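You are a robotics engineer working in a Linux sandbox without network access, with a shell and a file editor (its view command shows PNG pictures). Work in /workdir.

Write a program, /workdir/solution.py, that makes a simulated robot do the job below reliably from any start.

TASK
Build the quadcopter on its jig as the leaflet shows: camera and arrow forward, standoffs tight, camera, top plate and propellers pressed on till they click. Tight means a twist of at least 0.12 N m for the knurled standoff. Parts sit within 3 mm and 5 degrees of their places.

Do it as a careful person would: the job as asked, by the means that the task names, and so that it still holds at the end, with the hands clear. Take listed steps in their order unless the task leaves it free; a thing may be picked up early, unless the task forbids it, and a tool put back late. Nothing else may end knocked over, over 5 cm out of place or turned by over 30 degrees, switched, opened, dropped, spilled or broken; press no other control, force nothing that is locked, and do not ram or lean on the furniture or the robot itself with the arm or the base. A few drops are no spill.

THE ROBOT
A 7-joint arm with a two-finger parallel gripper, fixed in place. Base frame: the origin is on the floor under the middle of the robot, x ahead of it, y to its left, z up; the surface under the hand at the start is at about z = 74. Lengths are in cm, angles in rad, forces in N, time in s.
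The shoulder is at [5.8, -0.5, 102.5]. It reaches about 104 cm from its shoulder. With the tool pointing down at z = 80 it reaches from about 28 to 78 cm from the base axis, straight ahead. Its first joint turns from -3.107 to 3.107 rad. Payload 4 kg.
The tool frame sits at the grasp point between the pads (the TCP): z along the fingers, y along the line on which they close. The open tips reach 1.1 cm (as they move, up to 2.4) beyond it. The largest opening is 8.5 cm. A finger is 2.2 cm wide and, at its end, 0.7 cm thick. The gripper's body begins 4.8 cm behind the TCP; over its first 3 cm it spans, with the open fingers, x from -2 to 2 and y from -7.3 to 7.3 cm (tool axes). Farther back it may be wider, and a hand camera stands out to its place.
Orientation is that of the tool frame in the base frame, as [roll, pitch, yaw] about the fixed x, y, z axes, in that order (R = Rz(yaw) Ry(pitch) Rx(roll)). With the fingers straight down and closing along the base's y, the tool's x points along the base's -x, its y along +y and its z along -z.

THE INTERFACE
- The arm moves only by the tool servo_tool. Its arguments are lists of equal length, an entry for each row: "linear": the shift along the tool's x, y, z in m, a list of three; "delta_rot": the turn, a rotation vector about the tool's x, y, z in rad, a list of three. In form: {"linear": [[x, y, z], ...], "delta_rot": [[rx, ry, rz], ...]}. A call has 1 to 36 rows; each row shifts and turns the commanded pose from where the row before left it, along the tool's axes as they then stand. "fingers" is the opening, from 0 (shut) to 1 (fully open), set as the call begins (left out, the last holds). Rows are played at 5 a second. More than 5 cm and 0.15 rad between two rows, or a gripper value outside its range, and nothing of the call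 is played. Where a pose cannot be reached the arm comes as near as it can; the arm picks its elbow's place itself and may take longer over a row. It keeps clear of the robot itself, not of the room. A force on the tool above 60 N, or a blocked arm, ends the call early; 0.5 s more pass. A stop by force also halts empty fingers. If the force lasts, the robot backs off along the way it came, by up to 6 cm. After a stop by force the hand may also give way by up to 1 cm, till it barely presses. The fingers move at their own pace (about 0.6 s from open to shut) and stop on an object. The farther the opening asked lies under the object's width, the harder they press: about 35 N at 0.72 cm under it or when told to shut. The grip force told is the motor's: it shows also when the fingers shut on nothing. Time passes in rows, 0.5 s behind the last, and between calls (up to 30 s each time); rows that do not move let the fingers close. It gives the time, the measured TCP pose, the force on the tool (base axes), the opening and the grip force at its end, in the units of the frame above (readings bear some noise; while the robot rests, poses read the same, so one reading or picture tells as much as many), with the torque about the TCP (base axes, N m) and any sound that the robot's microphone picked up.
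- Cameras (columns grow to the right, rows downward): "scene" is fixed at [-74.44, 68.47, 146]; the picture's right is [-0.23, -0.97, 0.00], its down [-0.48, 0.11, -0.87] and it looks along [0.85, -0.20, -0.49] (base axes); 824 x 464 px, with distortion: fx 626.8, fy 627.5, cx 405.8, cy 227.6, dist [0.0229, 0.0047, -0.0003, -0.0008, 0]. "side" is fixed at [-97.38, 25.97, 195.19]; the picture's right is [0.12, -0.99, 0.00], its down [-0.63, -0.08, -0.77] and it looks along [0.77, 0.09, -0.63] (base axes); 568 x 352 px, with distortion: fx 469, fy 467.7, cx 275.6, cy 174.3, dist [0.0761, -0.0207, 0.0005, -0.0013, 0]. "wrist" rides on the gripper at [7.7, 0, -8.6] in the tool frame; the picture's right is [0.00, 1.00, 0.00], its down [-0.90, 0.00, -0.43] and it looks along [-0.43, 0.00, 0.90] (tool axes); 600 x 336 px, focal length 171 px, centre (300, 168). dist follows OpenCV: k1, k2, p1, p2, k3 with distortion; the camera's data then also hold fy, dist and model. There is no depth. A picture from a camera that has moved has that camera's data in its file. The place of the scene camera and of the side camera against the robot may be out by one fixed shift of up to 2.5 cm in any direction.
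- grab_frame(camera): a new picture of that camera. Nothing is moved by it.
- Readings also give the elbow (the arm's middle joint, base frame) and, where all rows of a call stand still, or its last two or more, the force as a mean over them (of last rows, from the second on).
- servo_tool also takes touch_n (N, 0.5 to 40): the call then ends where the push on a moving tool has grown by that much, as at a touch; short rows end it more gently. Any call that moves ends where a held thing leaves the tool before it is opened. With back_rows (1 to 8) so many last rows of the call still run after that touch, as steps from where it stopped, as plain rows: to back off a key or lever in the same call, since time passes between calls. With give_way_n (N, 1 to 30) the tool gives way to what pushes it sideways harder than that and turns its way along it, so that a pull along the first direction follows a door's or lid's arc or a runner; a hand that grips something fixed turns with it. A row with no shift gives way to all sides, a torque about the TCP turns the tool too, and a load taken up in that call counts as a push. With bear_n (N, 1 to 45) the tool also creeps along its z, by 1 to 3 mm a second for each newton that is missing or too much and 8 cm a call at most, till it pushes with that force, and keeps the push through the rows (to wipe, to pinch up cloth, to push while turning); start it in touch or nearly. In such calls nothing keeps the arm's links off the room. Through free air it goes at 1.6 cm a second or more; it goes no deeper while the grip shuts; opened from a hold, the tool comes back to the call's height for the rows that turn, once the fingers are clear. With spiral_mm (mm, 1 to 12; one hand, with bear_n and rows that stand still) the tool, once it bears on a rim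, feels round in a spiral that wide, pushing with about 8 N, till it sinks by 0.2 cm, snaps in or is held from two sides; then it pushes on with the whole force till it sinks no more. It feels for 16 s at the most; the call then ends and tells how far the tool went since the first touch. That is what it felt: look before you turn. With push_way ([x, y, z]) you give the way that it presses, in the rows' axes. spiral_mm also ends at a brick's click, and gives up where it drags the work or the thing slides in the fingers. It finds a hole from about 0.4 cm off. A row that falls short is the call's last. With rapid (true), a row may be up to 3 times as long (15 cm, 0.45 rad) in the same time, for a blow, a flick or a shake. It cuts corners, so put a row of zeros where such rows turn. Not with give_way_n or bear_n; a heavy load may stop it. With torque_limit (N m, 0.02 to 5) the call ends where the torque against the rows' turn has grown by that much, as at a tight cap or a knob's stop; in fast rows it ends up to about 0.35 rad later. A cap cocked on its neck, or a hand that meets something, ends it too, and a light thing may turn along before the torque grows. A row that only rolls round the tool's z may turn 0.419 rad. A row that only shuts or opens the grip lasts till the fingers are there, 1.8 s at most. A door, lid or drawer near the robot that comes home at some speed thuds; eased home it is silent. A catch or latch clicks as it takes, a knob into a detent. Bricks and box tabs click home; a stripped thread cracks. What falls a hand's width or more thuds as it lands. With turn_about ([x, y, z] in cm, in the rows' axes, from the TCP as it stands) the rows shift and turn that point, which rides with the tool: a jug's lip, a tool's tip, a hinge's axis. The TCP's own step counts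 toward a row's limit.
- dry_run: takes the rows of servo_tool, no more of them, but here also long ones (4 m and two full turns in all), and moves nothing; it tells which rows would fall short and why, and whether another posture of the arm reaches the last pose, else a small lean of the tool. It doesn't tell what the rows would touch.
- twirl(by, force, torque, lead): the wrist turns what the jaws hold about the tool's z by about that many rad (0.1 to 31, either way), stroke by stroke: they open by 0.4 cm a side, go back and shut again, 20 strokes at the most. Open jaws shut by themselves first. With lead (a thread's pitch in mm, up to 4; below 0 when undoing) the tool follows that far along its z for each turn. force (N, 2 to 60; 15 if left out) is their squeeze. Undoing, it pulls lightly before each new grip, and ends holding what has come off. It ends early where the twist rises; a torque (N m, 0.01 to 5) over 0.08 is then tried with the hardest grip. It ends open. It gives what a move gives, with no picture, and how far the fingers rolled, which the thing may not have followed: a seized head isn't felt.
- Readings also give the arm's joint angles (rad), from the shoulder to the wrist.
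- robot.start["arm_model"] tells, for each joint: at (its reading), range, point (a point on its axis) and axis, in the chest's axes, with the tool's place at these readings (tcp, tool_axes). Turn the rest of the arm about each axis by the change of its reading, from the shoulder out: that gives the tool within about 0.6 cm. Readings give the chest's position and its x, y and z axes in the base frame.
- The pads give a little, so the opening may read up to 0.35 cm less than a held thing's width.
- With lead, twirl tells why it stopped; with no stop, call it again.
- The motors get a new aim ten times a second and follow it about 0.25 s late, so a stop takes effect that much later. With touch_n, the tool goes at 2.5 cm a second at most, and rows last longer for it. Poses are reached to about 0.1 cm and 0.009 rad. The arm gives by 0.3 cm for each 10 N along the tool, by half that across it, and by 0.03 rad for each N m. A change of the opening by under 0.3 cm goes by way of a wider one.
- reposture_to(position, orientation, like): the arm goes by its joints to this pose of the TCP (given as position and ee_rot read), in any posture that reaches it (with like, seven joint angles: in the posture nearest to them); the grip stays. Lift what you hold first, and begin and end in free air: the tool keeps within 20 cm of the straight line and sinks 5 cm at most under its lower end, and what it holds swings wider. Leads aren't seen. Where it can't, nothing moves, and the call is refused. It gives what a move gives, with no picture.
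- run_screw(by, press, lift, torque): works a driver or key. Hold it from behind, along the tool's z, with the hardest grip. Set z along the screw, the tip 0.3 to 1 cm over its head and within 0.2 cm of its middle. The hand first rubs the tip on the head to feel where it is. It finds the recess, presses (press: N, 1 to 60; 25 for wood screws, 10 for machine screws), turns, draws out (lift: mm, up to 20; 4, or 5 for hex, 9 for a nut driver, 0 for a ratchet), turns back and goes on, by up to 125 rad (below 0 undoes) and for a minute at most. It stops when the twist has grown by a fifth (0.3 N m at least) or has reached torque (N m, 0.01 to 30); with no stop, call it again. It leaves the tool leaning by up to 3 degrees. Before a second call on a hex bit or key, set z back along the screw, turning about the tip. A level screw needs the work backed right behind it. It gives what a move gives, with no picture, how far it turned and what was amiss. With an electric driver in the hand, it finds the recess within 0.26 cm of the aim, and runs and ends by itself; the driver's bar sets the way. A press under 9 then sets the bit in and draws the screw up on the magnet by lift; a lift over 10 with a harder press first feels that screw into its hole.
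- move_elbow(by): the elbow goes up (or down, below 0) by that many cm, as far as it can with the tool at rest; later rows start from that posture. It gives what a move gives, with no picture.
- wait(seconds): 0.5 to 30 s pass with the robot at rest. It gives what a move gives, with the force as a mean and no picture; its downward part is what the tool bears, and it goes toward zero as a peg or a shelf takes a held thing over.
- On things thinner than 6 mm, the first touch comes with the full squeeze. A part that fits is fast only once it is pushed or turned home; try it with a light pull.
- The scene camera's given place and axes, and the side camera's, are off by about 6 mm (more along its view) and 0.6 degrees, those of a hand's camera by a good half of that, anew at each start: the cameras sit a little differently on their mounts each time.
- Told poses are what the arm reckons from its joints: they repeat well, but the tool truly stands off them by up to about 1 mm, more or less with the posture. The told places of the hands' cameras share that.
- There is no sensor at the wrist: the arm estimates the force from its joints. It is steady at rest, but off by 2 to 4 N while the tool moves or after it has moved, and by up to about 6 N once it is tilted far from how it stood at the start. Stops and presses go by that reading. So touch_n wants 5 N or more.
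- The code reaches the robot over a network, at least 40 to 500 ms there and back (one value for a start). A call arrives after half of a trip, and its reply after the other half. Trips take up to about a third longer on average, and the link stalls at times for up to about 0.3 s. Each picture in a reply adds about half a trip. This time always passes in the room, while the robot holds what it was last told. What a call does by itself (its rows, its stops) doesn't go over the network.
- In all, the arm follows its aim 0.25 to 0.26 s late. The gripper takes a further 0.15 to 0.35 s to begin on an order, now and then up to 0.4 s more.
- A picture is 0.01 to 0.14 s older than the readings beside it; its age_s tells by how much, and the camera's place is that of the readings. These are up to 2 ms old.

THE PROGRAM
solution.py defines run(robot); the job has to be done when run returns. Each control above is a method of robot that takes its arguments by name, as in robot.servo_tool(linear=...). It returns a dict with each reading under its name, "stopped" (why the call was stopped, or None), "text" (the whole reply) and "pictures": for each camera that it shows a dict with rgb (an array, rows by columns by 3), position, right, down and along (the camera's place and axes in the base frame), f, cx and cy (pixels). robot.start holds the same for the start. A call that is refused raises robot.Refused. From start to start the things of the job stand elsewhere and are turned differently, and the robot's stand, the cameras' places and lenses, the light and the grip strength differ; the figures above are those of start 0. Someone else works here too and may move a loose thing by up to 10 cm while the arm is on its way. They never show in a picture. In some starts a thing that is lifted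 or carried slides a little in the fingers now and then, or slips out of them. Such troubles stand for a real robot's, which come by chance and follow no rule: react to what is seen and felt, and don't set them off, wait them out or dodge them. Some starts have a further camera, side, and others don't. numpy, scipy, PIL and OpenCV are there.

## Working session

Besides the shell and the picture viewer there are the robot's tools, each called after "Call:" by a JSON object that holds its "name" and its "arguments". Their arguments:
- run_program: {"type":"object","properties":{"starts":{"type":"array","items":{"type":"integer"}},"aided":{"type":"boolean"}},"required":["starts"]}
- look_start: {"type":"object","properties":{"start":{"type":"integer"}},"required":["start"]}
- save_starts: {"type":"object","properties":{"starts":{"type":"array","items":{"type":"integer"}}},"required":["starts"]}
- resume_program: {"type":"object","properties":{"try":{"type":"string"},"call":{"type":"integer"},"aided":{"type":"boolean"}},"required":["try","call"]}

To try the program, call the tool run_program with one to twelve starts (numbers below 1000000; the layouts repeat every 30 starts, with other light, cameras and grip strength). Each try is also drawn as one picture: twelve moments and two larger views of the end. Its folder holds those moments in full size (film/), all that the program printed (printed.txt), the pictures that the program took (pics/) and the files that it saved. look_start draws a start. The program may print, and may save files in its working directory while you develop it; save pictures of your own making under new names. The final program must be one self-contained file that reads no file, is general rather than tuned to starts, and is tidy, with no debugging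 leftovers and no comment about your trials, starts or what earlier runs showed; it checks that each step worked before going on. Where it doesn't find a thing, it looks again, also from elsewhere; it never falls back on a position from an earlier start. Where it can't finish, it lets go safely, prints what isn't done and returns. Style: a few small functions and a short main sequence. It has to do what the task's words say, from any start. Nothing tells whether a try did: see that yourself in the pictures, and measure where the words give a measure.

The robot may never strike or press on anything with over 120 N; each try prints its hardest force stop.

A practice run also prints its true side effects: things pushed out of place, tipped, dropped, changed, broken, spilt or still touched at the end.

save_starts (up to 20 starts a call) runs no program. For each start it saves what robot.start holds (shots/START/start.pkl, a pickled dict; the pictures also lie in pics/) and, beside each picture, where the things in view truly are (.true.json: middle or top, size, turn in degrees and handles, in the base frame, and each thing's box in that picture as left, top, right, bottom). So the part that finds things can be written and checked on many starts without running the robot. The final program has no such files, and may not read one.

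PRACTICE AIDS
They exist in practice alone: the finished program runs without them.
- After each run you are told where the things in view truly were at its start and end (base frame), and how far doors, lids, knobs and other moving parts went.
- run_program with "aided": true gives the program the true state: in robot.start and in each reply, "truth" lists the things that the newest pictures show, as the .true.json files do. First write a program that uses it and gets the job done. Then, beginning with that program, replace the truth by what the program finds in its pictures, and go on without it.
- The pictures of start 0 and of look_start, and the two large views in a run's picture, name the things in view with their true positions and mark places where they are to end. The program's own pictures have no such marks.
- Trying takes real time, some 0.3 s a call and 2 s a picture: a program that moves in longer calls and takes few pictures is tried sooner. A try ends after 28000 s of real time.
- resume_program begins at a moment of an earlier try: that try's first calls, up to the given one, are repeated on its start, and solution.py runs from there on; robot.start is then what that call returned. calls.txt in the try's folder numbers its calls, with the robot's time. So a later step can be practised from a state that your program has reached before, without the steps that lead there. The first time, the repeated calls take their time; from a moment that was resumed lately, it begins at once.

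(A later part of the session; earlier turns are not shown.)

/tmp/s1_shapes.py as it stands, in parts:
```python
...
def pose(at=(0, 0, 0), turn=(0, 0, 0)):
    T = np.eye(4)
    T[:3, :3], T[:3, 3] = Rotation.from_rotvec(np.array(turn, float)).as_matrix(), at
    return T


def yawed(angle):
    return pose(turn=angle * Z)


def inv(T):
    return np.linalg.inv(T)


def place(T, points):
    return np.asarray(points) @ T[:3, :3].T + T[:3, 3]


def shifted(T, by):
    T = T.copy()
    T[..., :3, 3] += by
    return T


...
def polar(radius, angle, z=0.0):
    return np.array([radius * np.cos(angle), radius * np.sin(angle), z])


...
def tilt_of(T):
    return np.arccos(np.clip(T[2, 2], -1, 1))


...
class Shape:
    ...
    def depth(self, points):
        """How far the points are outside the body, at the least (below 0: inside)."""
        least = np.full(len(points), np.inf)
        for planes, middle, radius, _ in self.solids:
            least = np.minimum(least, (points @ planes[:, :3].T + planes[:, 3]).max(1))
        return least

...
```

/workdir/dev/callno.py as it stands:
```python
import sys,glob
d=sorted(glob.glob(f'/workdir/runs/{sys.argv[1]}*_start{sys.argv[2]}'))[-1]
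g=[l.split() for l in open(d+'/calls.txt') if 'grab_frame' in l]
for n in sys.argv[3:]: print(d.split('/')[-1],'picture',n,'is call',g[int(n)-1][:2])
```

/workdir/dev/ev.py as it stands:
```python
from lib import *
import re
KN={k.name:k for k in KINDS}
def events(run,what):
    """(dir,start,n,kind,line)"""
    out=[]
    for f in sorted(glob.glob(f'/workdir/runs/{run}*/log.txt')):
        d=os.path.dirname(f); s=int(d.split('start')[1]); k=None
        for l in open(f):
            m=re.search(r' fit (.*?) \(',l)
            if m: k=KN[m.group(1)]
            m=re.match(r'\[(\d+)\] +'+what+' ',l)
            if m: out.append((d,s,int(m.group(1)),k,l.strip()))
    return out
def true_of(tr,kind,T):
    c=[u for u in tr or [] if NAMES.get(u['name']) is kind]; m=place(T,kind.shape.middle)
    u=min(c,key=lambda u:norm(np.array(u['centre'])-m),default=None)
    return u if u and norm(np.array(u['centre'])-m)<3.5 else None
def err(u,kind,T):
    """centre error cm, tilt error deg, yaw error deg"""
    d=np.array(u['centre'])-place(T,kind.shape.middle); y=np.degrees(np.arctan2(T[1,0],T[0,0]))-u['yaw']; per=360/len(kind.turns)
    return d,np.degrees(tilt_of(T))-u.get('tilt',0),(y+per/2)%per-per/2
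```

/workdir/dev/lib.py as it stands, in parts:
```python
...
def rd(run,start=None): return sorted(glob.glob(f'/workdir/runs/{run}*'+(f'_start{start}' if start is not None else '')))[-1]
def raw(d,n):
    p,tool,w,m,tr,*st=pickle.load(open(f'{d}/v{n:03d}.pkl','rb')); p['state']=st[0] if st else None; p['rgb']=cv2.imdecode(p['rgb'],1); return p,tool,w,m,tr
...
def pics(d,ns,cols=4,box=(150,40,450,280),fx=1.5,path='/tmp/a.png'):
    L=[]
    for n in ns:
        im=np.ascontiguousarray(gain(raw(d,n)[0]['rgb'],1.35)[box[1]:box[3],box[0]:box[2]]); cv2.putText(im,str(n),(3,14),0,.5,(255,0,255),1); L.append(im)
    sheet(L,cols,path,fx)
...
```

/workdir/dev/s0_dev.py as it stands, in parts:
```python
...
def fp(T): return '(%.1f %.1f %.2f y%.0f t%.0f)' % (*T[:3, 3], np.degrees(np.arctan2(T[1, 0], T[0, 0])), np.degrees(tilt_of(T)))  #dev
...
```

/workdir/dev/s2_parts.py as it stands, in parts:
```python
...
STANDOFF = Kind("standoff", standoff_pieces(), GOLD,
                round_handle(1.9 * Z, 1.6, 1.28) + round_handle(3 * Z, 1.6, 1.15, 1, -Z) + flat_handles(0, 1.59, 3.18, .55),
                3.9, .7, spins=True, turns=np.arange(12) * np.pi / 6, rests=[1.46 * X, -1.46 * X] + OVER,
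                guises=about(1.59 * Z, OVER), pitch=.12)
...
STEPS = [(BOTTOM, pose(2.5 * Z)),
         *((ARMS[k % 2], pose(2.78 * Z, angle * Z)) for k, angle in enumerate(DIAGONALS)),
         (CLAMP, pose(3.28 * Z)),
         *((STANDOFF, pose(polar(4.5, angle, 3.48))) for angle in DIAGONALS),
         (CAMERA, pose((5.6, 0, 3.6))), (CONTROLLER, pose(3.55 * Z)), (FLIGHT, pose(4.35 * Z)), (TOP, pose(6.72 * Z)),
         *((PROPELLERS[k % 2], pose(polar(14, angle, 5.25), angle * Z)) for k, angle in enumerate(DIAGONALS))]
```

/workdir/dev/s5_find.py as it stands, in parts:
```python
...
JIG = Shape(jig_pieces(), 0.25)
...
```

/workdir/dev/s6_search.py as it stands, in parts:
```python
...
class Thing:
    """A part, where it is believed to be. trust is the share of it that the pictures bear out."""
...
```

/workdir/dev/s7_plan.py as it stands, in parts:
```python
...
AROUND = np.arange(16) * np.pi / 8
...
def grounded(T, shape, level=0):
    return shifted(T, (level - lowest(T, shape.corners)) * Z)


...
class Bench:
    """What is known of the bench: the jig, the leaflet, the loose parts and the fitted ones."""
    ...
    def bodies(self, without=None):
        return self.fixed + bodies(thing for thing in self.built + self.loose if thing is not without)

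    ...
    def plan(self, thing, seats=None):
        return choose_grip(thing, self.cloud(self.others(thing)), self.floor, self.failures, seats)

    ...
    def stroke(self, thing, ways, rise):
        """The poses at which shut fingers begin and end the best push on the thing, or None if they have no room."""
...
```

```bash
cd /workdir/dev && cat s6_search.py
```

```text
# ---------------------------------------------------------------- finding the parts

CHANCE = np.random.default_rng(0)
RACKS, LEAFLET, LEAFLET_ROOM = Shape(rack_pieces(), 0.4), Shape(leaflet_pieces(), 0.7), Shape(leaflet_room(), 1.5)
SHEET, CRADLE = Shape(sheet_pieces(30), 1.0), Shape(cradle_pieces())
CLUTTER, BENCH_TOP = Shape(clutter_pieces(), 1.5), Shape([box((-32, 26), (-65, 65), (-1, 4), GREY)], 20)
SIGHTS = unit(np.random.default_rng(1).normal(size=(200, 3)))


class Thing:
    """A part, where it is believed to be. trust is the share of it that the pictures bear out."""

    def __init__(self, kind, T, trust=1.0):
        self.kind, self.shape, self.T, self.trust, self.views = kind, kind.shape, T, trust, []

    @property
    def middle(self):
        return place(self.T, self.shape.middle)

    @property
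    def cloud(self):
        return place(self.T, self.shape.cloud)

    def distance(self, points):
        return self.shape.depth(place(inv(self.T), np.atleast_2d(points)))


def bodies(things):
    return [(thing.shape, thing.T) for thing in things]


@lru_cache(None)
def patches(shape, count):
    """Some points of the skin, their normals, their paints and the area that each stands for from each of the SIGHTS."""
    painted = np.flatnonzero(shape.skin_paint != MIXED)
    index = painted[np.linspace(0, len(painted) - 1, count).astype(int)]
    points, paints = shape.skin[index], shape.skin_paint[index]
    eyes = shape.middle - 1000 * SIGHTS
    seen = [shape.cast(eye, unit(points - eye))[0] > norm(points - eye) - 0.3 for eye in eyes]
    worth = np.select([paints == DARK, paints == WHITE, paints == GOLD], [0.6, 0.6, 2.5], 1)
    area = np.float32(seen * worth * shape.pitch ** 2 * len(painted) / len(index))
    return np.float32(np.c_[points, np.ones(len(index))].T), np.float32(shape.facing[index].T), paints, area


def evidence(shape, poses, views, count=200):
    """For each pose, the area whose colours bear the shape out, and the share of the visible area that this is."""
    points, facing, paints, areas = patches(shape, count)
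    total, most = 0, 0
    for view in views:
        local = np.float32(inv(view.camera) @ poses)[:, :3]
        x, y, z = (local @ points).transpose(1, 0, 2)
        scale = np.float32(view.focal) / np.maximum(z, 1)
        column, row = (np.int32(a * scale + np.float32(c + 0.5)) for a, c in zip((x, y), view.centre))
        inside = (column > 0) & (column < view.size[0]) & (row > 0) & (row < view.size[1])
        codes = view.codes.ravel()[(row * view.size[0] + column) * inside] * inside
        sight = np.float32(np.einsum("nij,ni->nj", local[:, :, :3], unit(local @ np.r_[shape.middle, 1])))
        area = np.maximum(-sight @ facing, 0) * areas[(sight @ SIGHTS.T).argmax(1)] / len(views)
        total, most = total + (area * GAIN[paints, codes]).sum(1), most + (area * (codes > 0)).sum(1)
    return total, total / (most + 0.2)


def jittered(poses, pivot, spread):
    """Random neighbours of the poses. spread is along and about the base's axes."""
    steps = CHANCE.normal(size=(len(poses), 6)) * spread * CHANCE.uniform(0.2, 1, (len(poses), 1))
    result = poses.copy()
    result[:, :3, :3] = Rotation.from_rotvec(steps[:, 3:]).as_matrix() @ poses[:, :3, :3]
    result[:, :3, 3] += steps[:, :3] + (poses - result)[:, :3, :3] @ pivot
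    return result


def breed(poses, merit, pivot, spread, rounds=8):
    """The best pose that a few rounds of choosing and jittering give."""
    for k in range(rounds):
        best = poses[np.argsort(-merit(poses))[:max(40 - 6 * k, 8)]]
        poses = np.vstack([best, jittered(np.resize(best, (160, 4, 4)), pivot, np.array(spread) * 0.8 ** k)])
    return poses[merit(poses).argmax()]


def turned_at_random(count, yaw, tilt=0.0):
    turns = Rotation.from_rotvec(CHANCE.normal(size=(count, 3)) * [tilt, tilt, 0])
    poses = np.tile(np.eye(4), (count, 1, 1))
    poses[:, :3, :3] = (turns * Rotation.from_rotvec(CHANCE.uniform(-yaw, yaw, (count, 1)) * Z)).as_matrix()
    return poses


def find_leaflet(jig, views):
    poses = turned_at_random(1500, 0.6)
    poses[:, :2, 3] = CHANCE.uniform((-30, -25), (-12, 25), (len(poses), 2))
    T = breed(jig @ poses, lambda poses: evidence(LEAFLET, poses, views, 600)[1], np.zeros(3), (2, 3, 0, 0, 0, .1), 14)
    return fit(SHEET, T, views, (), (12, 8, 4), (1, 2, .001, .0001, .0001, .1))[0]


def sharpness(view, points):
    """How much a view's word counts at these points."""
    ray = points - view.eye
    return (view.lookup(view.codes, points) > 0) * (20 * ray[..., 2] / (ray ** 2).sum(-1)) ** 4


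def votes(views, points):
    """For each vivid paint, the share of the views that show it at these points."""
    total, weight = 0, 0.002
    for view in views:
        counts = sharpness(view, points)
        total, weight = total + counts * LIKE[:len(VIVID), view.lookup(view.codes, points)], weight + counts
    return total / weight


def seeds(shares, grid):
    """The points of the grid at which the views agree best on a paint."""
    shares = cv2.GaussianBlur(np.float32(shares), (0, 0), 0.7).reshape(grid.shape[:3])
    best = shares.max(2) + CHANCE.uniform(0, 0.01, shares.shape[:2])
    return [grid[row, column, shares[row, column].argmax()] for row, column in peaks(best, 7, 60) if best[row, column] > 0.3]


class Sighting(Thing):
    """A guess at a part, and what it is worth in the views."""

    def __init__(self, kind, T, views, floor, odds):
        super().__init__(kind, T.copy())
        self.rest, self.odds = kind.rest_of(T), odds
        self.views, self.floor, self.support = views, floor, None
        self.weigh()

    def search(self, seed):
        """Go to where the colours round the seed are explained best."""
        tilts = 0.1, 0.1 if seed[2] < self.floor + 4 else 0.6
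        poses = np.vstack([turned_at_random(300, np.pi, tilt) for tilt in tilts]) @ self.rest
        points = CHANCE.choice(self.shape.skin[self.shape.skin_paint == self.kind.paint], len(poses))
        poses[:, :3, 3] = seed - np.einsum("nij,nj->ni", poses[:, :3, :3], points)
        self.T = breed(poses, self.merit, self.shape.middle, (.7, .7, .4, .15, .15, .25), 6)
        if self.kind.squarish:
            poses = np.array([self.polished(self.T @ yawed(quarter)) for quarter in QUARTERS])
            self.T = poses[self.merit(poses).argmax()]
        self.weigh()
        return self

    def polished(self, T):
        spread = .4, .4, .4, .12, .12, .15
        return breed(np.vstack([T[None], jittered(np.tile(T, (80, 1, 1)), self.shape.middle, spread)]), self.merit,
                     self.shape.middle, spread, 3)

    def merit(self, poses):
        """Resting poses that explain much count most. Poses that reach into the bench are lifted out of it."""
        lift = (poses[:, 2, :3] @ self.shape.corners.T).min(1) + poses[:, 2, 3] - self.floor
        poses[:, 2, 3] -= np.minimum(lift, 0)
        area, share = evidence(self.shape, poses, self.views)
        tilt = np.arccos(np.clip(poses[:, 2, :3] @ self.rest[2, :3], -1, 1))
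        return area * abs(share) * (1 - 0.3 * np.minimum(tilt, 1) - 0.03 * np.clip(lift, 0, 3) - 0.2 * (self.rest[2, 2] < 1))

    def weigh(self):
        self.worth = self.odds * self.merit(self.T[None])[0] * (0.4 + (0.7 if self.support is None else self.support))
        if self.kind is CLAMP:  # Only its cradle tells it from the bottom plate.
            self.worth *= 0.55 + 0.6 * ramp(evidence(CRADLE, self.T[None], self.views)[1][0], 0, 0.5)
        self.area, self.trust = (float(a[0]) for a in evidence(self.shape, self.T[None], self.views))

    def sharpen(self, others):
        """Fit the edges."""
        self.T, self.support = fit(self.shape, self.polished(self.T), self.views, others, (4, 3, 2), (.5, .5, .5, .2, .2, .2))
        self.weigh()


def best_views(views, point):
    return sorted(views, key=lambda view: -sharpness(view, point))[:4]


def detect(wanted, views, jig, low, high, others=(), expected=(), unlikely=(), cell=0.5):
    """The parts between two corners of the jig's frame, no more of a kind than are wanted.
    What one part explains is not counted for the next."""
    def guess(kind, T, point):
        return Sighting(kind, T, best_views(views, point), jig[2, 3], 0.7 if kind in unlikely else 1)

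    grid = place(jig, np.stack(np.meshgrid(np.arange(low[0], high[0], cell), np.arange(low[1], high[1], cell),
                                           np.arange(0.5, high[2], 1.1)), -1))
    found, wanted, shares = [], Counter(wanted), votes(views, grid)
    for paints in ((RED, BLUE, GREEN, ORANGE), (DARK,), (GOLD,)):
        rivals = [guess(thing.kind, thing.T, thing.middle) for thing in expected if thing.kind.paint in paints]
        for paint, seed in ((paint, seed) for paint in paints for seed in seeds(shares[paint], grid)):
            if any(thing.distance(seed) < 0.3 for thing in found) or votes(best_views(views, seed), seed)[paint] < 0.25:
                continue
            for kind in (kind for kind in +wanted if kind.paint == paint):
                for rest in kind.rests:
                    if not any(r.kind is kind and r.trust > 0.8 and r.distance(seed) < 0.7 for r in rivals):
                        rivals.append(guess(kind, rest, seed).search(seed))
        while rivals := [r for r in rivals if wanted[r.kind] and r.trust > 0.25 and r.area > 0.13 * r.kind.area]:
            best = max(rivals, key=lambda r: r.worth)
            if best.support is None:
                best.sharpen([*others, *bodies(found)])
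                note('  ?', best.kind.name, fp(inv(jig) @ best.T), 'area %.1f of %.1f trust %.2f sup %.2f' % (best.area, best.kind.area, best.trust, best.support)) if VERBOSE else 0  #dev
                continue
            rivals.remove(best)
            if best.support > 0.15:
                found.append(Thing(best.kind, best.T, best.trust * best.support))
                wanted[best.kind] -= 1
                for view in views:
                    view.disregard(bodies([best]))
                for rival in rivals:
                    rival.weigh()
    return found


def identify(thing, views, others, floor, bonus=0.0):
    """Fit the part's pose and those that look like it. Gives the best of them and its support."""
    def rated(start, head_start=0.0, reaches=(5, 3, 2, 2)):
        T, share = fit(thing.shape, start, views, others, reaches, (.5, .5, .5, .2, .2, .2))
        cloud = place(T, thing.shape.cloud)
        height = cloud[:, 2].min() - floor
        air = min(height, *(shape.depth(place(inv(P), cloud)).min() for shape, P in others if overlap(shape, P, cloud)), 9)
        return share + head_start - 0.3 * ramp(air, 0.2, 0.5) - 0.3 * ramp(-height, 0.2, 0.5), T, share

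    fits = [rated(thing.T, bonus), rated(thing.T, bonus, (2, 2)), *(rated(thing.T @ guise) for guise in thing.kind.guises)]
    for _ in range(20):
        best = max(fits, key=lambda r: r[0])
        if best[2] < 0.55:
            fits.append(rated(jittered(best[1][None], thing.shape.middle, (.6, .6, .8, .2, .2, .1))[0], 0, (7, 5, 3, 2)))
    return max(fits, key=lambda r: r[0])[1:]


def looks_plain(T, views):
    """Whether the face of a board that is seen has neither ribs nor an arrow, as its underside."""
    along = np.linspace(-1.45, 1.45, 40)
    grid = place(T, np.dstack(np.broadcast_arrays(along, np.linspace(-.5, .5, 8)[:, None], .45)))
    lines = [view.colours(view.pixels(grid)).mean((0, 2)) for view in views if view.lookup(view.open, grid).all()]
    relief = [np.std(line - np.polyval(np.polyfit(along, line, 2), along)) / line.mean() for line in lines]
    return max(relief, default=1) < 0.04


def overlap(shape, T, cloud):
    return norm(cloud - place(T, shape.middle)).min() < shape.radius + 1
```

```bash
cd /workdir/dev && cat s3_sight.py
```

```text
# ---------------------------------------------------------------- pictures

# Hue, hue tolerance, saturation range and brightness range of each paint; the bench has brightness 1.
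LOOKS = np.array([[2, 9, .55, 1, .25, 9], [218, 12, .5, 1, .25, 9], [135, 25, .25, 1, .15, 9], [22, 6, .6, 1, .5, 9],
                  [0, 180, 0, .45, 0, .5], [45, 9, .39, 1, .2, 9], [48, 22, .11, .33, .45, 9], [0, 180, 0, .2, 1.15, 9],
                  [0, 180, 0, .1, .65, 9], [35, 30, .06, .25, .7, 9], [0, 180, 0, 1, 0, 9]], np.float32)
BINS = 72, 30, 30


def to_hsv(colours):
    return cv2.cvtColor(np.float32(colours).reshape(1, -1, 3), cv2.COLOR_RGB2HSV).reshape(colours.shape)


def likeness(hsv, paint):
    """How much the colours look like the paint, from 0 to 1."""
    hue, sat, bright = np.moveaxis(hsv, -1, 0)
    middle, spread, sat_low, sat_high, low, high = np.moveaxis(LOOKS[paint], -1, 0)
    return (ramp(abs((hue - middle + 180) % 360 - 180), spread + 9, spread)
            * ramp(sat, 0.55 * sat_low - 0.01, sat_low) * ramp(sat, sat_high + 0.15, sat_high)
            * ramp(bright, 0.6 * low - 0.01, low) * ramp(bright, 1.45 * high, high))


def colour_codes(colours):
    """Number each colour by its bin. Code 0 is kept for pixels that tell nothing."""
    hue, sat, bright = np.moveaxis(to_hsv(colours), -1, 0)
    bins = [np.int32(share * n) for share, n in zip((hue / 360, sat, np.sqrt(bright / 2)), BINS)]
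    return np.uint16(1 + np.ravel_multi_index(bins, BINS, mode="clip"))


def colour_tables():
    """For each paint and colour code: the likeness, and how much it speaks for or against the paint being there."""
    hue, sat, root = (np.indices(BINS).reshape(3, -1) + 0.5) / np.array(BINS)[:, None]
    like = np.array([likeness(np.c_[360 * hue, sat, 2 * root ** 2], paint) for paint in PAINTS])
    plain = 1 - like[VIVID].max(0)
    gain = like - (1 - like) * (0.25 + 0.75 * plain)
    gain[BRIGHT] = np.maximum(gain[BRIGHT], ramp(2 * root ** 2, 1.3, 1.5) - 1)
    gain[WHITE] = plain * (1.1 + 0.4 * like[WHITE]) - 0.5
    gain[PAPER] = 1 - 2 * plain * (1 - like[PAPER])
    gain[GREY] = 1 - 2 * like[PAPER]
    return (np.float32(np.pad(table, ((0, 0), (1, 0)))) for table in (like, gain))


LIKE, GAIN = colour_tables()


def told_pose(picture):
    axes = np.c_[picture["right"], picture["down"], picture["along"]]
    return pose(picture["position"], Rotation.from_matrix(axes).as_rotvec())


class Mount:
    """How the hand camera sits. Its told pose is `on_tool` once it is shifted by `shift`; `error` is what remains."""

    def __init__(self, on_tool):
        self.on_tool, self.shift, self.error = on_tool, np.zeros(3), np.eye(4)

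    def tie(self, views):
        """Make the camera's told poses agree with the tool's."""
        A = np.vstack([np.c_[view.reading[:3, :3], -np.eye(3)[:, :2]] for view in views])
        b = np.concatenate([(view.told - view.reading)[:3, 3] for view in views])
        at, self.shift[:2] = np.split(np.linalg.lstsq(A, b, rcond=None)[0], [3])
        turns = Rotation.from_matrix([(inv(view.reading) @ view.told)[:3, :3] for view in views])
        self.on_tool = pose(at, turns.mean().as_rotvec())


class View:
    """A picture of the hand camera."""

    def __init__(self, picture, reading, width, mount, bench=None):
        self.rgb, self.told, self.reading, self.mount = np.uint8(picture["rgb"]), told_pose(picture), reading, mount
        self.tool = shifted(self.told, mount.shift) @ inv(mount.on_tool)
        self.hand = hand_shape(round(width, 1), False), self.tool
        self.focal, self.centre = picture["f"], np.array([picture["cx"], picture["cy"]]) - 0.5
        self.size = np.array(self.rgb.shape[1::-1])
        self.open = self.cover([self.hand], margin=3) == 0
        colours = self.rgb[self.open if bench is None else self.open & (self.cover([bench]) > 0)][::7]
        colours = np.float32(colours if len(colours) > 300 else self.rgb[self.open][::7])
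        level = colours.mean(1)
        plain = (level >= np.percentile(level, 30)) & (np.ptp(colours, axis=1) < 0.25 * level)
        self.white = np.median(colours[plain] if plain.any() else colours, axis=0) + 1
        self.codes = colour_codes(self.rgb / self.white) * self.open

    @property
    def camera(self):
        return shifted(self.told, self.mount.shift) @ self.mount.error

    @property
    def eye(self):
        return self.camera[:3, 3]

    def pixels(self, points):
        local = place(inv(self.camera), points)
        return self.centre + self.focal * local[..., :2] / np.maximum(local[..., 2:], 0.3)

    def shows(self, pixels, margin=1):
        return ((pixels >= margin) & (pixels <= self.size - 1 - margin)).all(-1)

    def colours(self, pixels):
        grid = np.float32(pixels).reshape(len(pixels), -1, 2)
        rgb = cv2.remap(self.rgb, grid, None, cv2.INTER_LINEAR, borderMode=cv2.BORDER_REPLICATE)
        return rgb.reshape(pixels.shape[:-1] + (3,)) / self.white

    def lookup(self, image, points):
        """The image's values where the points appear, 0 outside the picture."""
        pixels = self.pixels(points)
        column, row = np.moveaxis(np.clip(pixels + 0.5, 0, self.size - 1).astype(int), -1, 0)
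        return image[row, column] * self.shows(pixels)

    def cover(self, things, margin=0, paints=PAINTS):
        """The pixels that the things' pieces of these paints take up."""
        mask = np.zeros(self.size[::-1], np.uint8)
        for shape, T in things:
            for corners in (corners for corners, paint in shape.pieces if paint in paints):
                rim = np.int32(np.clip(self.pixels(place(T, corners)), -3e4, 3e4).round())
                cv2.fillConvexPoly(mask, cv2.convexHull(rim), 1)
        return cv2.dilate(mask, np.ones((2 * margin + 1,) * 2))

    def disregard(self, things):
        """Leave out what the things explain. Bright colours on their dark pieces belong to something else."""
        bright = LIKE[BRIGHT].max(0)[self.codes] > 0.5
        self.codes[(self.cover(things, 1, [*BRIGHT, PAPER]) > 0) | (self.cover(things, 1) > bright)] = 0

    def confine(self, things):
        self.codes[self.cover(things) == 0] = 0

    def cast(self, things, points):
        """Distance to and paint of what is seen first toward each point."""
        rays = unit(points - self.eye)
        first, paints = np.full(len(rays), np.inf), np.full(len(rays), GREY)
        for shape, T in things:
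            distance, paint = shape.cast(place(inv(T), self.eye), rays @ T[:3, :3])
            paints = np.where(distance < first, paint, paints)
            first = np.minimum(first, distance)
        return first, paints


# ---------------------------------------------------------------- fitting shapes to edges

def outline(shape, T, view, others):
    """The shape's edge points that the view can see, with their outward normals and the paints on both sides."""
    eye = place(inv(T), view.eye)
    sight = unit(shape.edge - eye)
    left, right = (sight * shape.left).sum(1), (sight * shape.right).sum(1)
    crease = (np.maximum(left, right) < -0.25) & ((shape.left * shape.right).sum(1) < 0.5)
    index = np.flatnonzero(((left * right < 0) | crease) & (shape.edge_paint != MIXED))
    points = place(T, shape.edge[index])
    keep = view.shows(view.pixels(points), 3) & (norm(np.cross(shape.along[index], sight[index])) > 0.3)
    index, points = index[keep], points[keep]
    out = unit(np.cross(shape.along[index], sight[index]))
    out *= np.sign((out * (shape.left + shape.right)[index]).sum(1))[:, None]
    out = out @ T[:3, :3].T
    distance = norm(points - view.eye)
    pixel = (distance / view.focal)[:, None] * out
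    probes = np.vstack([points - 0.1 * pixel, points - 1.3 * pixel, points + 1.3 * pixel])
    own, paints = (a.reshape(3, -1) for a in view.cast([(shape, T)], probes))
    wide = np.vstack([points - 2 * pixel, points + 2 * pixel])
    foreign, beyond = (a.reshape(2, -1) for a in view.cast([view.hand, *others], wide))
    inner, outer = shape.edge_paint[index], np.where(own[2] < foreign[1], paints[2], beyond[1])
    keep = (own[0] > distance - 0.15) & (foreign.min(0) > distance - 0.1) & (paints[1] == inner) & (outer != MIXED)
    keep &= (outer != inner) | (crease[index] & np.isin(inner, (BEIGE, WHITE, ORANGE)))
    return index[keep], out[keep], inner[keep], outer[keep]


def find_edges(view, points, out, inner, outer, reach):
    """Search the picture across each edge. Gives pixels, image normals, offsets along them and weights."""
    pixels = view.pixels(points)
    along = unit(view.pixels(points + 0.01 * np.cross(out, unit(points - view.eye))) - pixels)
    normal = along[:, ::-1] * [1, -1]
    normal *= np.sign(((view.pixels(points + 0.01 * out) - pixels) * normal).sum(1))[:, None]
    steps = np.arange(-reach - 2, reach + 2.1, 0.5)
    line = pixels[:, None] + steps[:, None] * normal[:, None]
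    colours = view.colours(line[:, :, None] + np.outer([-0.7, 0, 0.7], [1, 1]) * along[:, None, None]).mean(2)
    like = likeness(to_hsv(colours), inner[:, None])
    slope = norm(colours[:, 2:] - colours[:, :-2])
    before, here, after = slope[:, 2:-4], slope[:, 3:-3], slope[:, 4:-2]
    inside, outside = like[:, 1:-7], like[:, 7:-1]
    step = np.where((inner == outer)[:, None], 0.5 * inside * outside, inside * (1 - 0.85 * outside))
    quality = (here >= before) * (here > after) * here / (here + 0.15) * (0.05 + step)
    best = (quality * np.exp(-0.5 * (steps[4:-4] / reach) ** 2)).argmax(1)
    at = np.arange(len(points)), best
    bend = np.minimum(before[at] - 2 * here[at] + after[at], -1e-6)
    offset = steps[4:-4][best] + np.clip(0.25 * (before[at] - after[at]) / bend, -0.25, 0.25)
    return pixels, normal, offset, quality[at]


class Edges:
    """The edges of one shape, as found in one view."""

    def __init__(self, shape, T, view, others, reach):
        self.view = view
        self.index, out, inner, outer = outline(shape, T, view, others)
        self.points = shape.edge[self.index]
        self.found = self.normal = np.zeros((0, 2))
        self.quality = np.zeros(0)
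        if len(out):
            pixels, self.normal, offset, self.quality = find_edges(view, place(T, self.points), out, inner, outer, reach)
            self.found = pixels + offset[:, None] * self.normal

    def misfit(self, T):
        return ((self.view.pixels(place(T, self.points)) - self.found) * self.normal).sum(1)

    def slopes(self, T, pivot):
        """How the misfit changes with the shape's pose (about the pivot) and with the camera's mount."""
        camera, points = self.view.camera, place(T, self.points)
        local = place(inv(camera), points)
        push = np.c_[self.normal, -(self.normal * local[:, :2]).sum(1) / local[:, 2]] * self.view.focal / local[:, 2:]
        world = push @ camera[:3, :3].T
        return np.c_[world, np.cross(points - pivot, world)], -np.c_[push, np.cross(local, push)]

    def weights(self, misfit, scale):
        return self.quality / (1 + (misfit / scale) ** 2) ** 2


def nudged(T, step, pivot):
    return pose(pivot + step[:3], step[3:]) @ pose(-pivot) @ T


def gap(T, origin, pivot):
    """The step that takes origin to T, about a pivot given in the shape's own frame."""
    return np.r_[place(T, pivot) - place(origin, pivot), turn_of(T @ inv(origin))]


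def fit(shape, T, views, others=(), reaches=(6, 3, 2), slack=(2, 2, 1, .4, .4, .4), prior=None, axes=np.eye(3)):
    """Fit the pose to the views. slack tells how far it may stray from the prior, along and about the axes."""
    prior = T if prior is None else prior
    spring = np.kron(np.eye(2), axes.T) / np.array(slack)[:, None]
    spring = spring.T @ spring
    for reach in reaches:
        found = [Edges(shape, T, view, others, reach) for view in views]
        for scale in (reach, 0.5 * reach, 0.4 * reach):
            pivot = place(T, shape.middle)
            H, g = spring.copy(), spring @ gap(T, prior, shape.middle)
            for edges in found:
                misfit, J = edges.misfit(T), edges.slopes(T, pivot)[0]
                weighted = J.T * edges.weights(misfit, scale)
                H, g = H + weighted @ J, g + weighted @ misfit
            T = nudged(T, -np.linalg.solve(H, g), pivot)
    return T, support(found, T)


def support(found, T):
    """The share of the expected edges that the pictures bear out."""
    hits = [ramp(e.quality, 0.05, 0.3) * ramp(abs(e.misfit(T)), 1.3, 0.5) for e in found]
    return sum(h.sum() for h in hits) / (sum(map(len, hits)) + 5)
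```

```bash
cd /workdir/dev && cat > t.py <<'E'
from lib import *
d=rd('024',39)
pics(d,[70,71,72,73,74,75],cols=3,box=(150,40,450,280),fx=1.6)
E
python3 t.py; grep -n "" /workdir/runs/024_start39/calls.txt | sed -n '1,3p'; python3 callno.py 024 39 72 73
```

```text
1:1 8.4 s reposture_to
2:2 9.5 s servo_tool
3:3 9.9 s grab_frame
024_start39 picture 72 is call ['228', '426.6']
024_start39 picture 73 is call ['236', '440.1']
```

View /tmp/a.png

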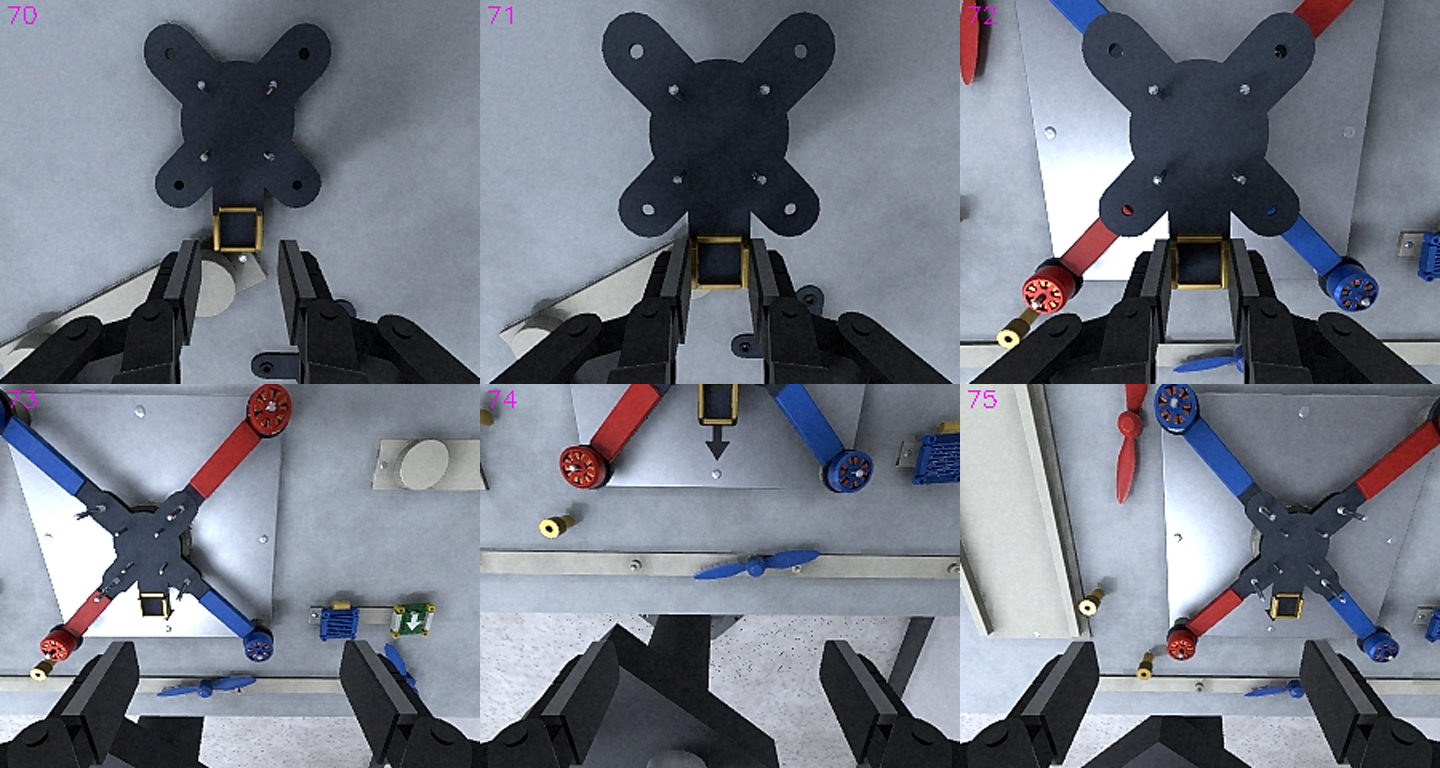

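```bash
cd /workdir/dev && cat > tmc.py <<'E'
from ev import *
import sys
rng=np.random.default_rng(int(sys.argv[3]) if len(sys.argv)>3 else 0)
kn=sys.argv[1]; N=int(sys.argv[2]); k=KN[kn]
jigs=[raw(rd('024',s),30)[0]['state'] for s in (30,31,33,34,35,36,37,39,44,45,47,49)]
first=[i for i,(kk,_) in enumerate(STEPS) if kk is k][0]
res=Counter(); bad=[]; t0=time.time(); n=0
while n<N:
    st=jigs[rng.integers(len(jigs))]; b=Bench(st['jig'],st['leaflet']); b.built=b.airframe[:first+(rng.integers(4) if k is STANDOFF else 0)]
    r=rng.integers(len(k.rests)); T=grounded(yawed(rng.uniform(0,7))@k.rests[r],k.shape,.6)
    p=rng.uniform(-11,11,2); T=shifted(T,np.r_[p-place(T,k.shape.middle)[:2],0]); t=Thing(k,b.jig@T)
    d=min(sh.depth(place(inv(P),t.cloud)).min() for sh,P in [(JIG,b.jig)]+bodies(b.built))
    if d<-.02 or d>1.0: continue
    n+=1; b.loose=[t]; g=b.plan(t).grip
    how='grip' if g else 'stroke' if b.stroke(t,[polar(1,a) for a in AROUND],0) else 'none'
    res[int(np.degrees(tilt_of(T))+.5),how]+=1
    if how=='none': bad.append(fp(pose(place(T,k.shape.middle))@pose(-T[:3,3])@T))
print(kn,sorted(res.items()),'t %.0f'%(time.time()-t0)); print(bad)
E
export OMP_NUM_THREADS=1; (python3 -u tmc.py standoff 80 > /tmp/m1.txt 2>&1 &) ; python3 -u tmc.py camera 40; python3 -u tmc.py "flight controller" 30; sleep 20; cat /tmp/m1.txt
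```

```text
camera [((0, 'none'), 2), ((0, 'stroke'), 2), ((90, 'grip'), 6), ((90, 'none'), 4), ((90, 'stroke'), 18), ((180, 'grip'), 2), ((180, 'none'), 2), ((180, 'stroke'), 4)] t 352
['(6.3 -5.7 1.62 y-26 t0)', '(8.6 7.1 1.62 y30 t0)', '(6.6 -0.4 1.49 y26 t90)', '(4.6 6.4 1.62 y35 t180)', '(-4.5 5.9 1.62 y-79 t180)', '(9.3 -7.7 1.49 y38 t90)', '(3.2 5.0 1.49 y-60 t90)', '(-6.0 4.3 1.49 y115 t90)']
flight controller [((0, 'grip'), 6), ((0, 'none'), 3), ((0, 'stroke'), 3), ((180, 'grip'), 8), ((180, 'none'), 4), ((180, 'stroke'), 6)] t 216
['(5.7 0.3 1.00 y6 t180)', '(7.7 -7.8 1.00 y-122 t180)', '(6.6 -0.4 1.00 y26 t0)', '(4.8 3.2 1.00 y-74 t0)', '(3.2 5.0 1.00 y-60 t0)', '(7.1 -7.1 1.00 y6 t180)', '(-7.4 8.3 1.00 y155 t180)']
Still running in the background as job /tmp/bash_jobs.1000/9e48806938e1 (pid 10144).
```

```bash
cat /tmp/m1.txt; pgrep -af tmc.py; cat /tmp/bash_jobs.1000/9e48806938e1/rc
```

```text
standoff [((0, 'grip'), 11), ((84, 'grip'), 19), ((84, 'none'), 24), ((84, 'stroke'), 16), ((180, 'grip'), 8), ((180, 'none'), 2)] t 802
['(-9.2 7.3 1.37 y-110 t84)', '(6.5 -5.9 1.37 y-179 t84)', '(7.7 -7.8 1.37 y-122 t84)', '(-4.2 -5.1 1.37 y-49 t84)', '(6.4 1.3 1.37 y-6 t84)', '(7.1 -7.1 1.37 y6 t84)', '(-6.0 6.1 1.37 y-148 t84)', '(4.3 4.3 1.37 y92 t84)', '(5.8 2.5 1.37 y174 t84)', '(-7.6 -6.6 1.37 y104 t84)', '(-6.7 6.2 1.37 y-155 t84)', '(8.7 -7.3 1.37 y-108 t84)', '(4.9 3.9 1.37 y2 t84)', '(-6.9 -5.7 1.37 y10 t84)', '(6.7 -1.1 1.37 y99 t84)', '(-5.6 6.0 1.37 y104 t84)', '(-8.0 5.4 2.22 y-21 t180)', '(-3.2 5.2 1.37 y-121 t84)', '(4.7 4.6 1.37 y151 t84)', '(-3.6 5.8 2.22 y10 t180)', '(-5.7 6.7 1.37 y37 t84)', '(-4.9 4.5 1.37 y-33 t84)', '(4.5 4.0 1.37 y-87 t84)', '(-3.5 3.4 1.37 y-74 t84)', '(-4.6 6.4 1.37 y43 t84)', '(-4.6 -5.1 1.37 y-19 t84)']
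0
```

```bash
cd /workdir/dev && cat ed.py; cat s1_shapes.py
```

```text
def sub(f,a,b,c=1):
    s=open(f).read(); assert s.count(a)>=1,(f,a); assert c==0 or s.count(a)==1,('many',f,a); open(f,'w').write(s.replace(a,b))
def cut(f,a,b,new):
    """replace from the start of a up to (not including) b"""
    s=open(f).read(); i=s.index(a); j=s.index(b,i+1) if b else len(s); open(f,'w').write(s[:i]+new+s[j:])
import re
from collections import Counter, namedtuple
from contextlib import suppress
from functools import cached_property, lru_cache
from itertools import product

import numpy as np
import cv2
from scipy.spatial import ConvexHull, KDTree
from scipy.spatial.transform import Rotation

# Lengths are in cm, angles in rad, poses are 4 x 4 matrices.

X, Y, Z = np.eye(3)
QUARTERS = np.pi / 2 * np.arange(4)
DIAGONALS = QUARTERS + np.pi / 4


# ---------------------------------------------------------------- poses

def pose(at=(0, 0, 0), turn=(0, 0, 0)):
    T = np.eye(4)
    T[:3, :3], T[:3, 3] = Rotation.from_rotvec(np.array(turn, float)).as_matrix(), at
    return T


def yawed(angle):
    return pose(turn=angle * Z)


def inv(T):
    return np.linalg.inv(T)


def place(T, points):
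    return np.asarray(points) @ T[:3, :3].T + T[:3, 3]


def shifted(T, by):
    T = T.copy()
    T[..., :3, 3] += by
    return T


def about(point, turns):
    return [pose(point, turn) @ pose(-point) for turn in turns]


def turn_of(T):
    return Rotation.from_matrix(T[:3, :3]).as_rotvec()


def unit(v):
    return v / np.maximum(np.linalg.norm(v, axis=-1, keepdims=True), 1e-9)


def norm(v):
    return np.linalg.norm(v, axis=-1)


def wrap(angle):
    return (angle + np.pi) % (2 * np.pi) - np.pi


def polar(radius, angle, z=0.0):
    return np.array([radius * np.cos(angle), radius * np.sin(angle), z])


def ramp(value, low, high):
    return np.clip((value - low) / (high - low), 0, 1)


def tilt_of(T):
    return np.arccos(np.clip(T[2, 2], -1, 1))


def swing(a, b):
    """The shortest turn that takes direction a to direction b."""
    axis = np.cross(a, b)
    return unit(axis) * np.arctan2(norm(axis), a @ b)


# ---------------------------------------------------------------- shapes

PAINTS = RED, BLUE, GREEN, ORANGE, DARK, GOLD, BEIGE, WHITE, GREY, PAPER, MIXED = range(11)
VIVID, BRIGHT = PAINTS[:BEIGE], [RED, BLUE, GREEN, ORANGE, GOLD]


def box(x, y, z, paint):
    return np.array([[a, b, c] for a in x for b in y for c in z], float), paint


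def disc(radius, z, paint, at=(0, 0), top=None, sides=24):
    angles = np.arange(sides) * 2 * np.pi / sides
    return np.array([polar(r, a, h) + [*at, 0] for r, h in zip((radius, top or radius), z) for a in angles]), paint


def lobe(reach, radius, z, paint):
    tip = [polar(radius, a) + reach * X for a in np.linspace(-np.pi / 2, np.pi / 2, 13)]
    return np.array([p + h * Z for p in tip + [radius * Y, -radius * Y] for h in z]), paint


def moved(T, *pieces):
    return [(place(T, corners), paint) for corners, paint in pieces]


def around(angles, *pieces):
    return [piece for angle in angles for piece in moved(yawed(angle), *pieces)]


def thinned(points, cell):
    return points[np.unique((points / cell).round(), axis=0, return_index=True)[1]]


class Shape:
    """A body of convex painted pieces, with points along its edges and over its skin."""

    def __init__(self, pieces, pitch=0.2):
        self.pieces, self.pitch, self.solids, edges, skin = pieces, pitch, [], [], []
        for number, (corners, paint) in enumerate(pieces):
            hull = ConvexHull(corners)
            planes = hull.equations[np.unique(hull.equations.round(4), axis=0, return_index=True)[1]]
            middle = (corners.min(0) + corners.max(0)) / 2
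            self.solids.append((planes, middle, norm(corners - middle).max(), paint))
            edges += [np.c_[e, np.full((len(e), 2), (paint, number))] for e in self.hull_edges(hull, pitch)]
            skin += [np.c_[s, np.full((len(s), 2), (paint, number))] for s in self.hull_skin(hull, pitch)]
        self.middles = np.array([solid[1] for solid in self.solids])
        self.radii = np.array([solid[2] for solid in self.solids])
        edges, skin = np.vstack(edges), np.vstack(skin)
        edges = edges[~self.buried(edges[:, :3] + 0.02 * unit(edges[:, 6:9] + edges[:, 9:12]))]
        skin = skin[~self.buried(skin[:, :3] + 0.02 * skin[:, 3:6])]
        self.edge, self.along, self.left, self.right = np.split(edges[:, :12], 4, axis=1)
        self.edge_paint, self.edge_piece = edges[:, 12:].astype(int).T
        self.skin, self.facing, self.skin_paint = skin[:, :3], skin[:, 3:6], skin[:, 6].astype(int)
        self.corners = np.vstack([corners for corners, _ in pieces])
        self.middle = (self.corners.min(0) + self.corners.max(0)) / 2
        self.radius = norm(self.corners - self.middle).max()
        self.cloud = thinned(np.vstack([self.edge, self.skin]), 0.3)

    @staticmethod
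    def hull_edges(hull, pitch):
        for i, (corners, neighbours) in enumerate(zip(hull.simplices, hull.neighbors)):
            for k, j in enumerate(neighbours):
                left, right = hull.equations[[i, j], :3]
                if i < j and left @ right < 0.99999:
                    a, b = hull.points[np.delete(corners, k)]
                    n = max(1, round(norm(b - a) / pitch))
                    points = a + np.outer(np.arange(n) + 0.5, b - a) / n
                    yield np.c_[points, np.tile(np.r_[unit(b - a), left, right], (n, 1))]

    @staticmethod
    def hull_skin(hull, pitch):
        chance = np.random.default_rng(0)
        for (a, b, c), plane in zip(hull.points[hull.simplices], hull.equations):
            n = int(norm(np.cross(b - a, c - a)) / 2 / pitch ** 2 + chance.random())
            yield np.c_[chance.dirichlet((1, 1, 1), n) @ [a, b, c], np.tile(plane[:3], (n, 1))]

    def depth(self, points):
        """How far the points are outside the body, at the least (below 0: inside)."""
        least = np.full(len(points), np.inf)
        for planes, middle, radius, _ in self.solids:
            least = np.minimum(least, (points @ planes[:, :3].T + planes[:, 3]).max(1))
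        return least

    def buried(self, points):
        return self.depth(points) < 0

    def cast(self, eye, rays):
        """Distance to, and paint of, the first piece on each unit ray (inf and GREY where there is none)."""
        first, paints = np.full(len(rays), np.inf), np.full(len(rays), GREY)
        to = self.middles - eye
        near = (to ** 2).sum(1)[:, None] - (to @ rays.T) ** 2 < self.radii[:, None] ** 2
        for k in np.flatnonzero(near.any(1)):
            planes, _, _, paint = self.solids[k]
            which = np.flatnonzero(near[k])
            slope = rays[which] @ planes[:, :3].T + 1e-12
            cut = -(planes[:, :3] @ eye + planes[:, 3]) / slope
            enter = np.where(slope < 0, cut, 0).max(1)
            hit = (enter < np.where(slope > 0, cut, np.inf).min(1)) & (enter < first[which])
            first[which[hit]], paints[which[hit]] = enter[hit], paint
        return first, paints
```

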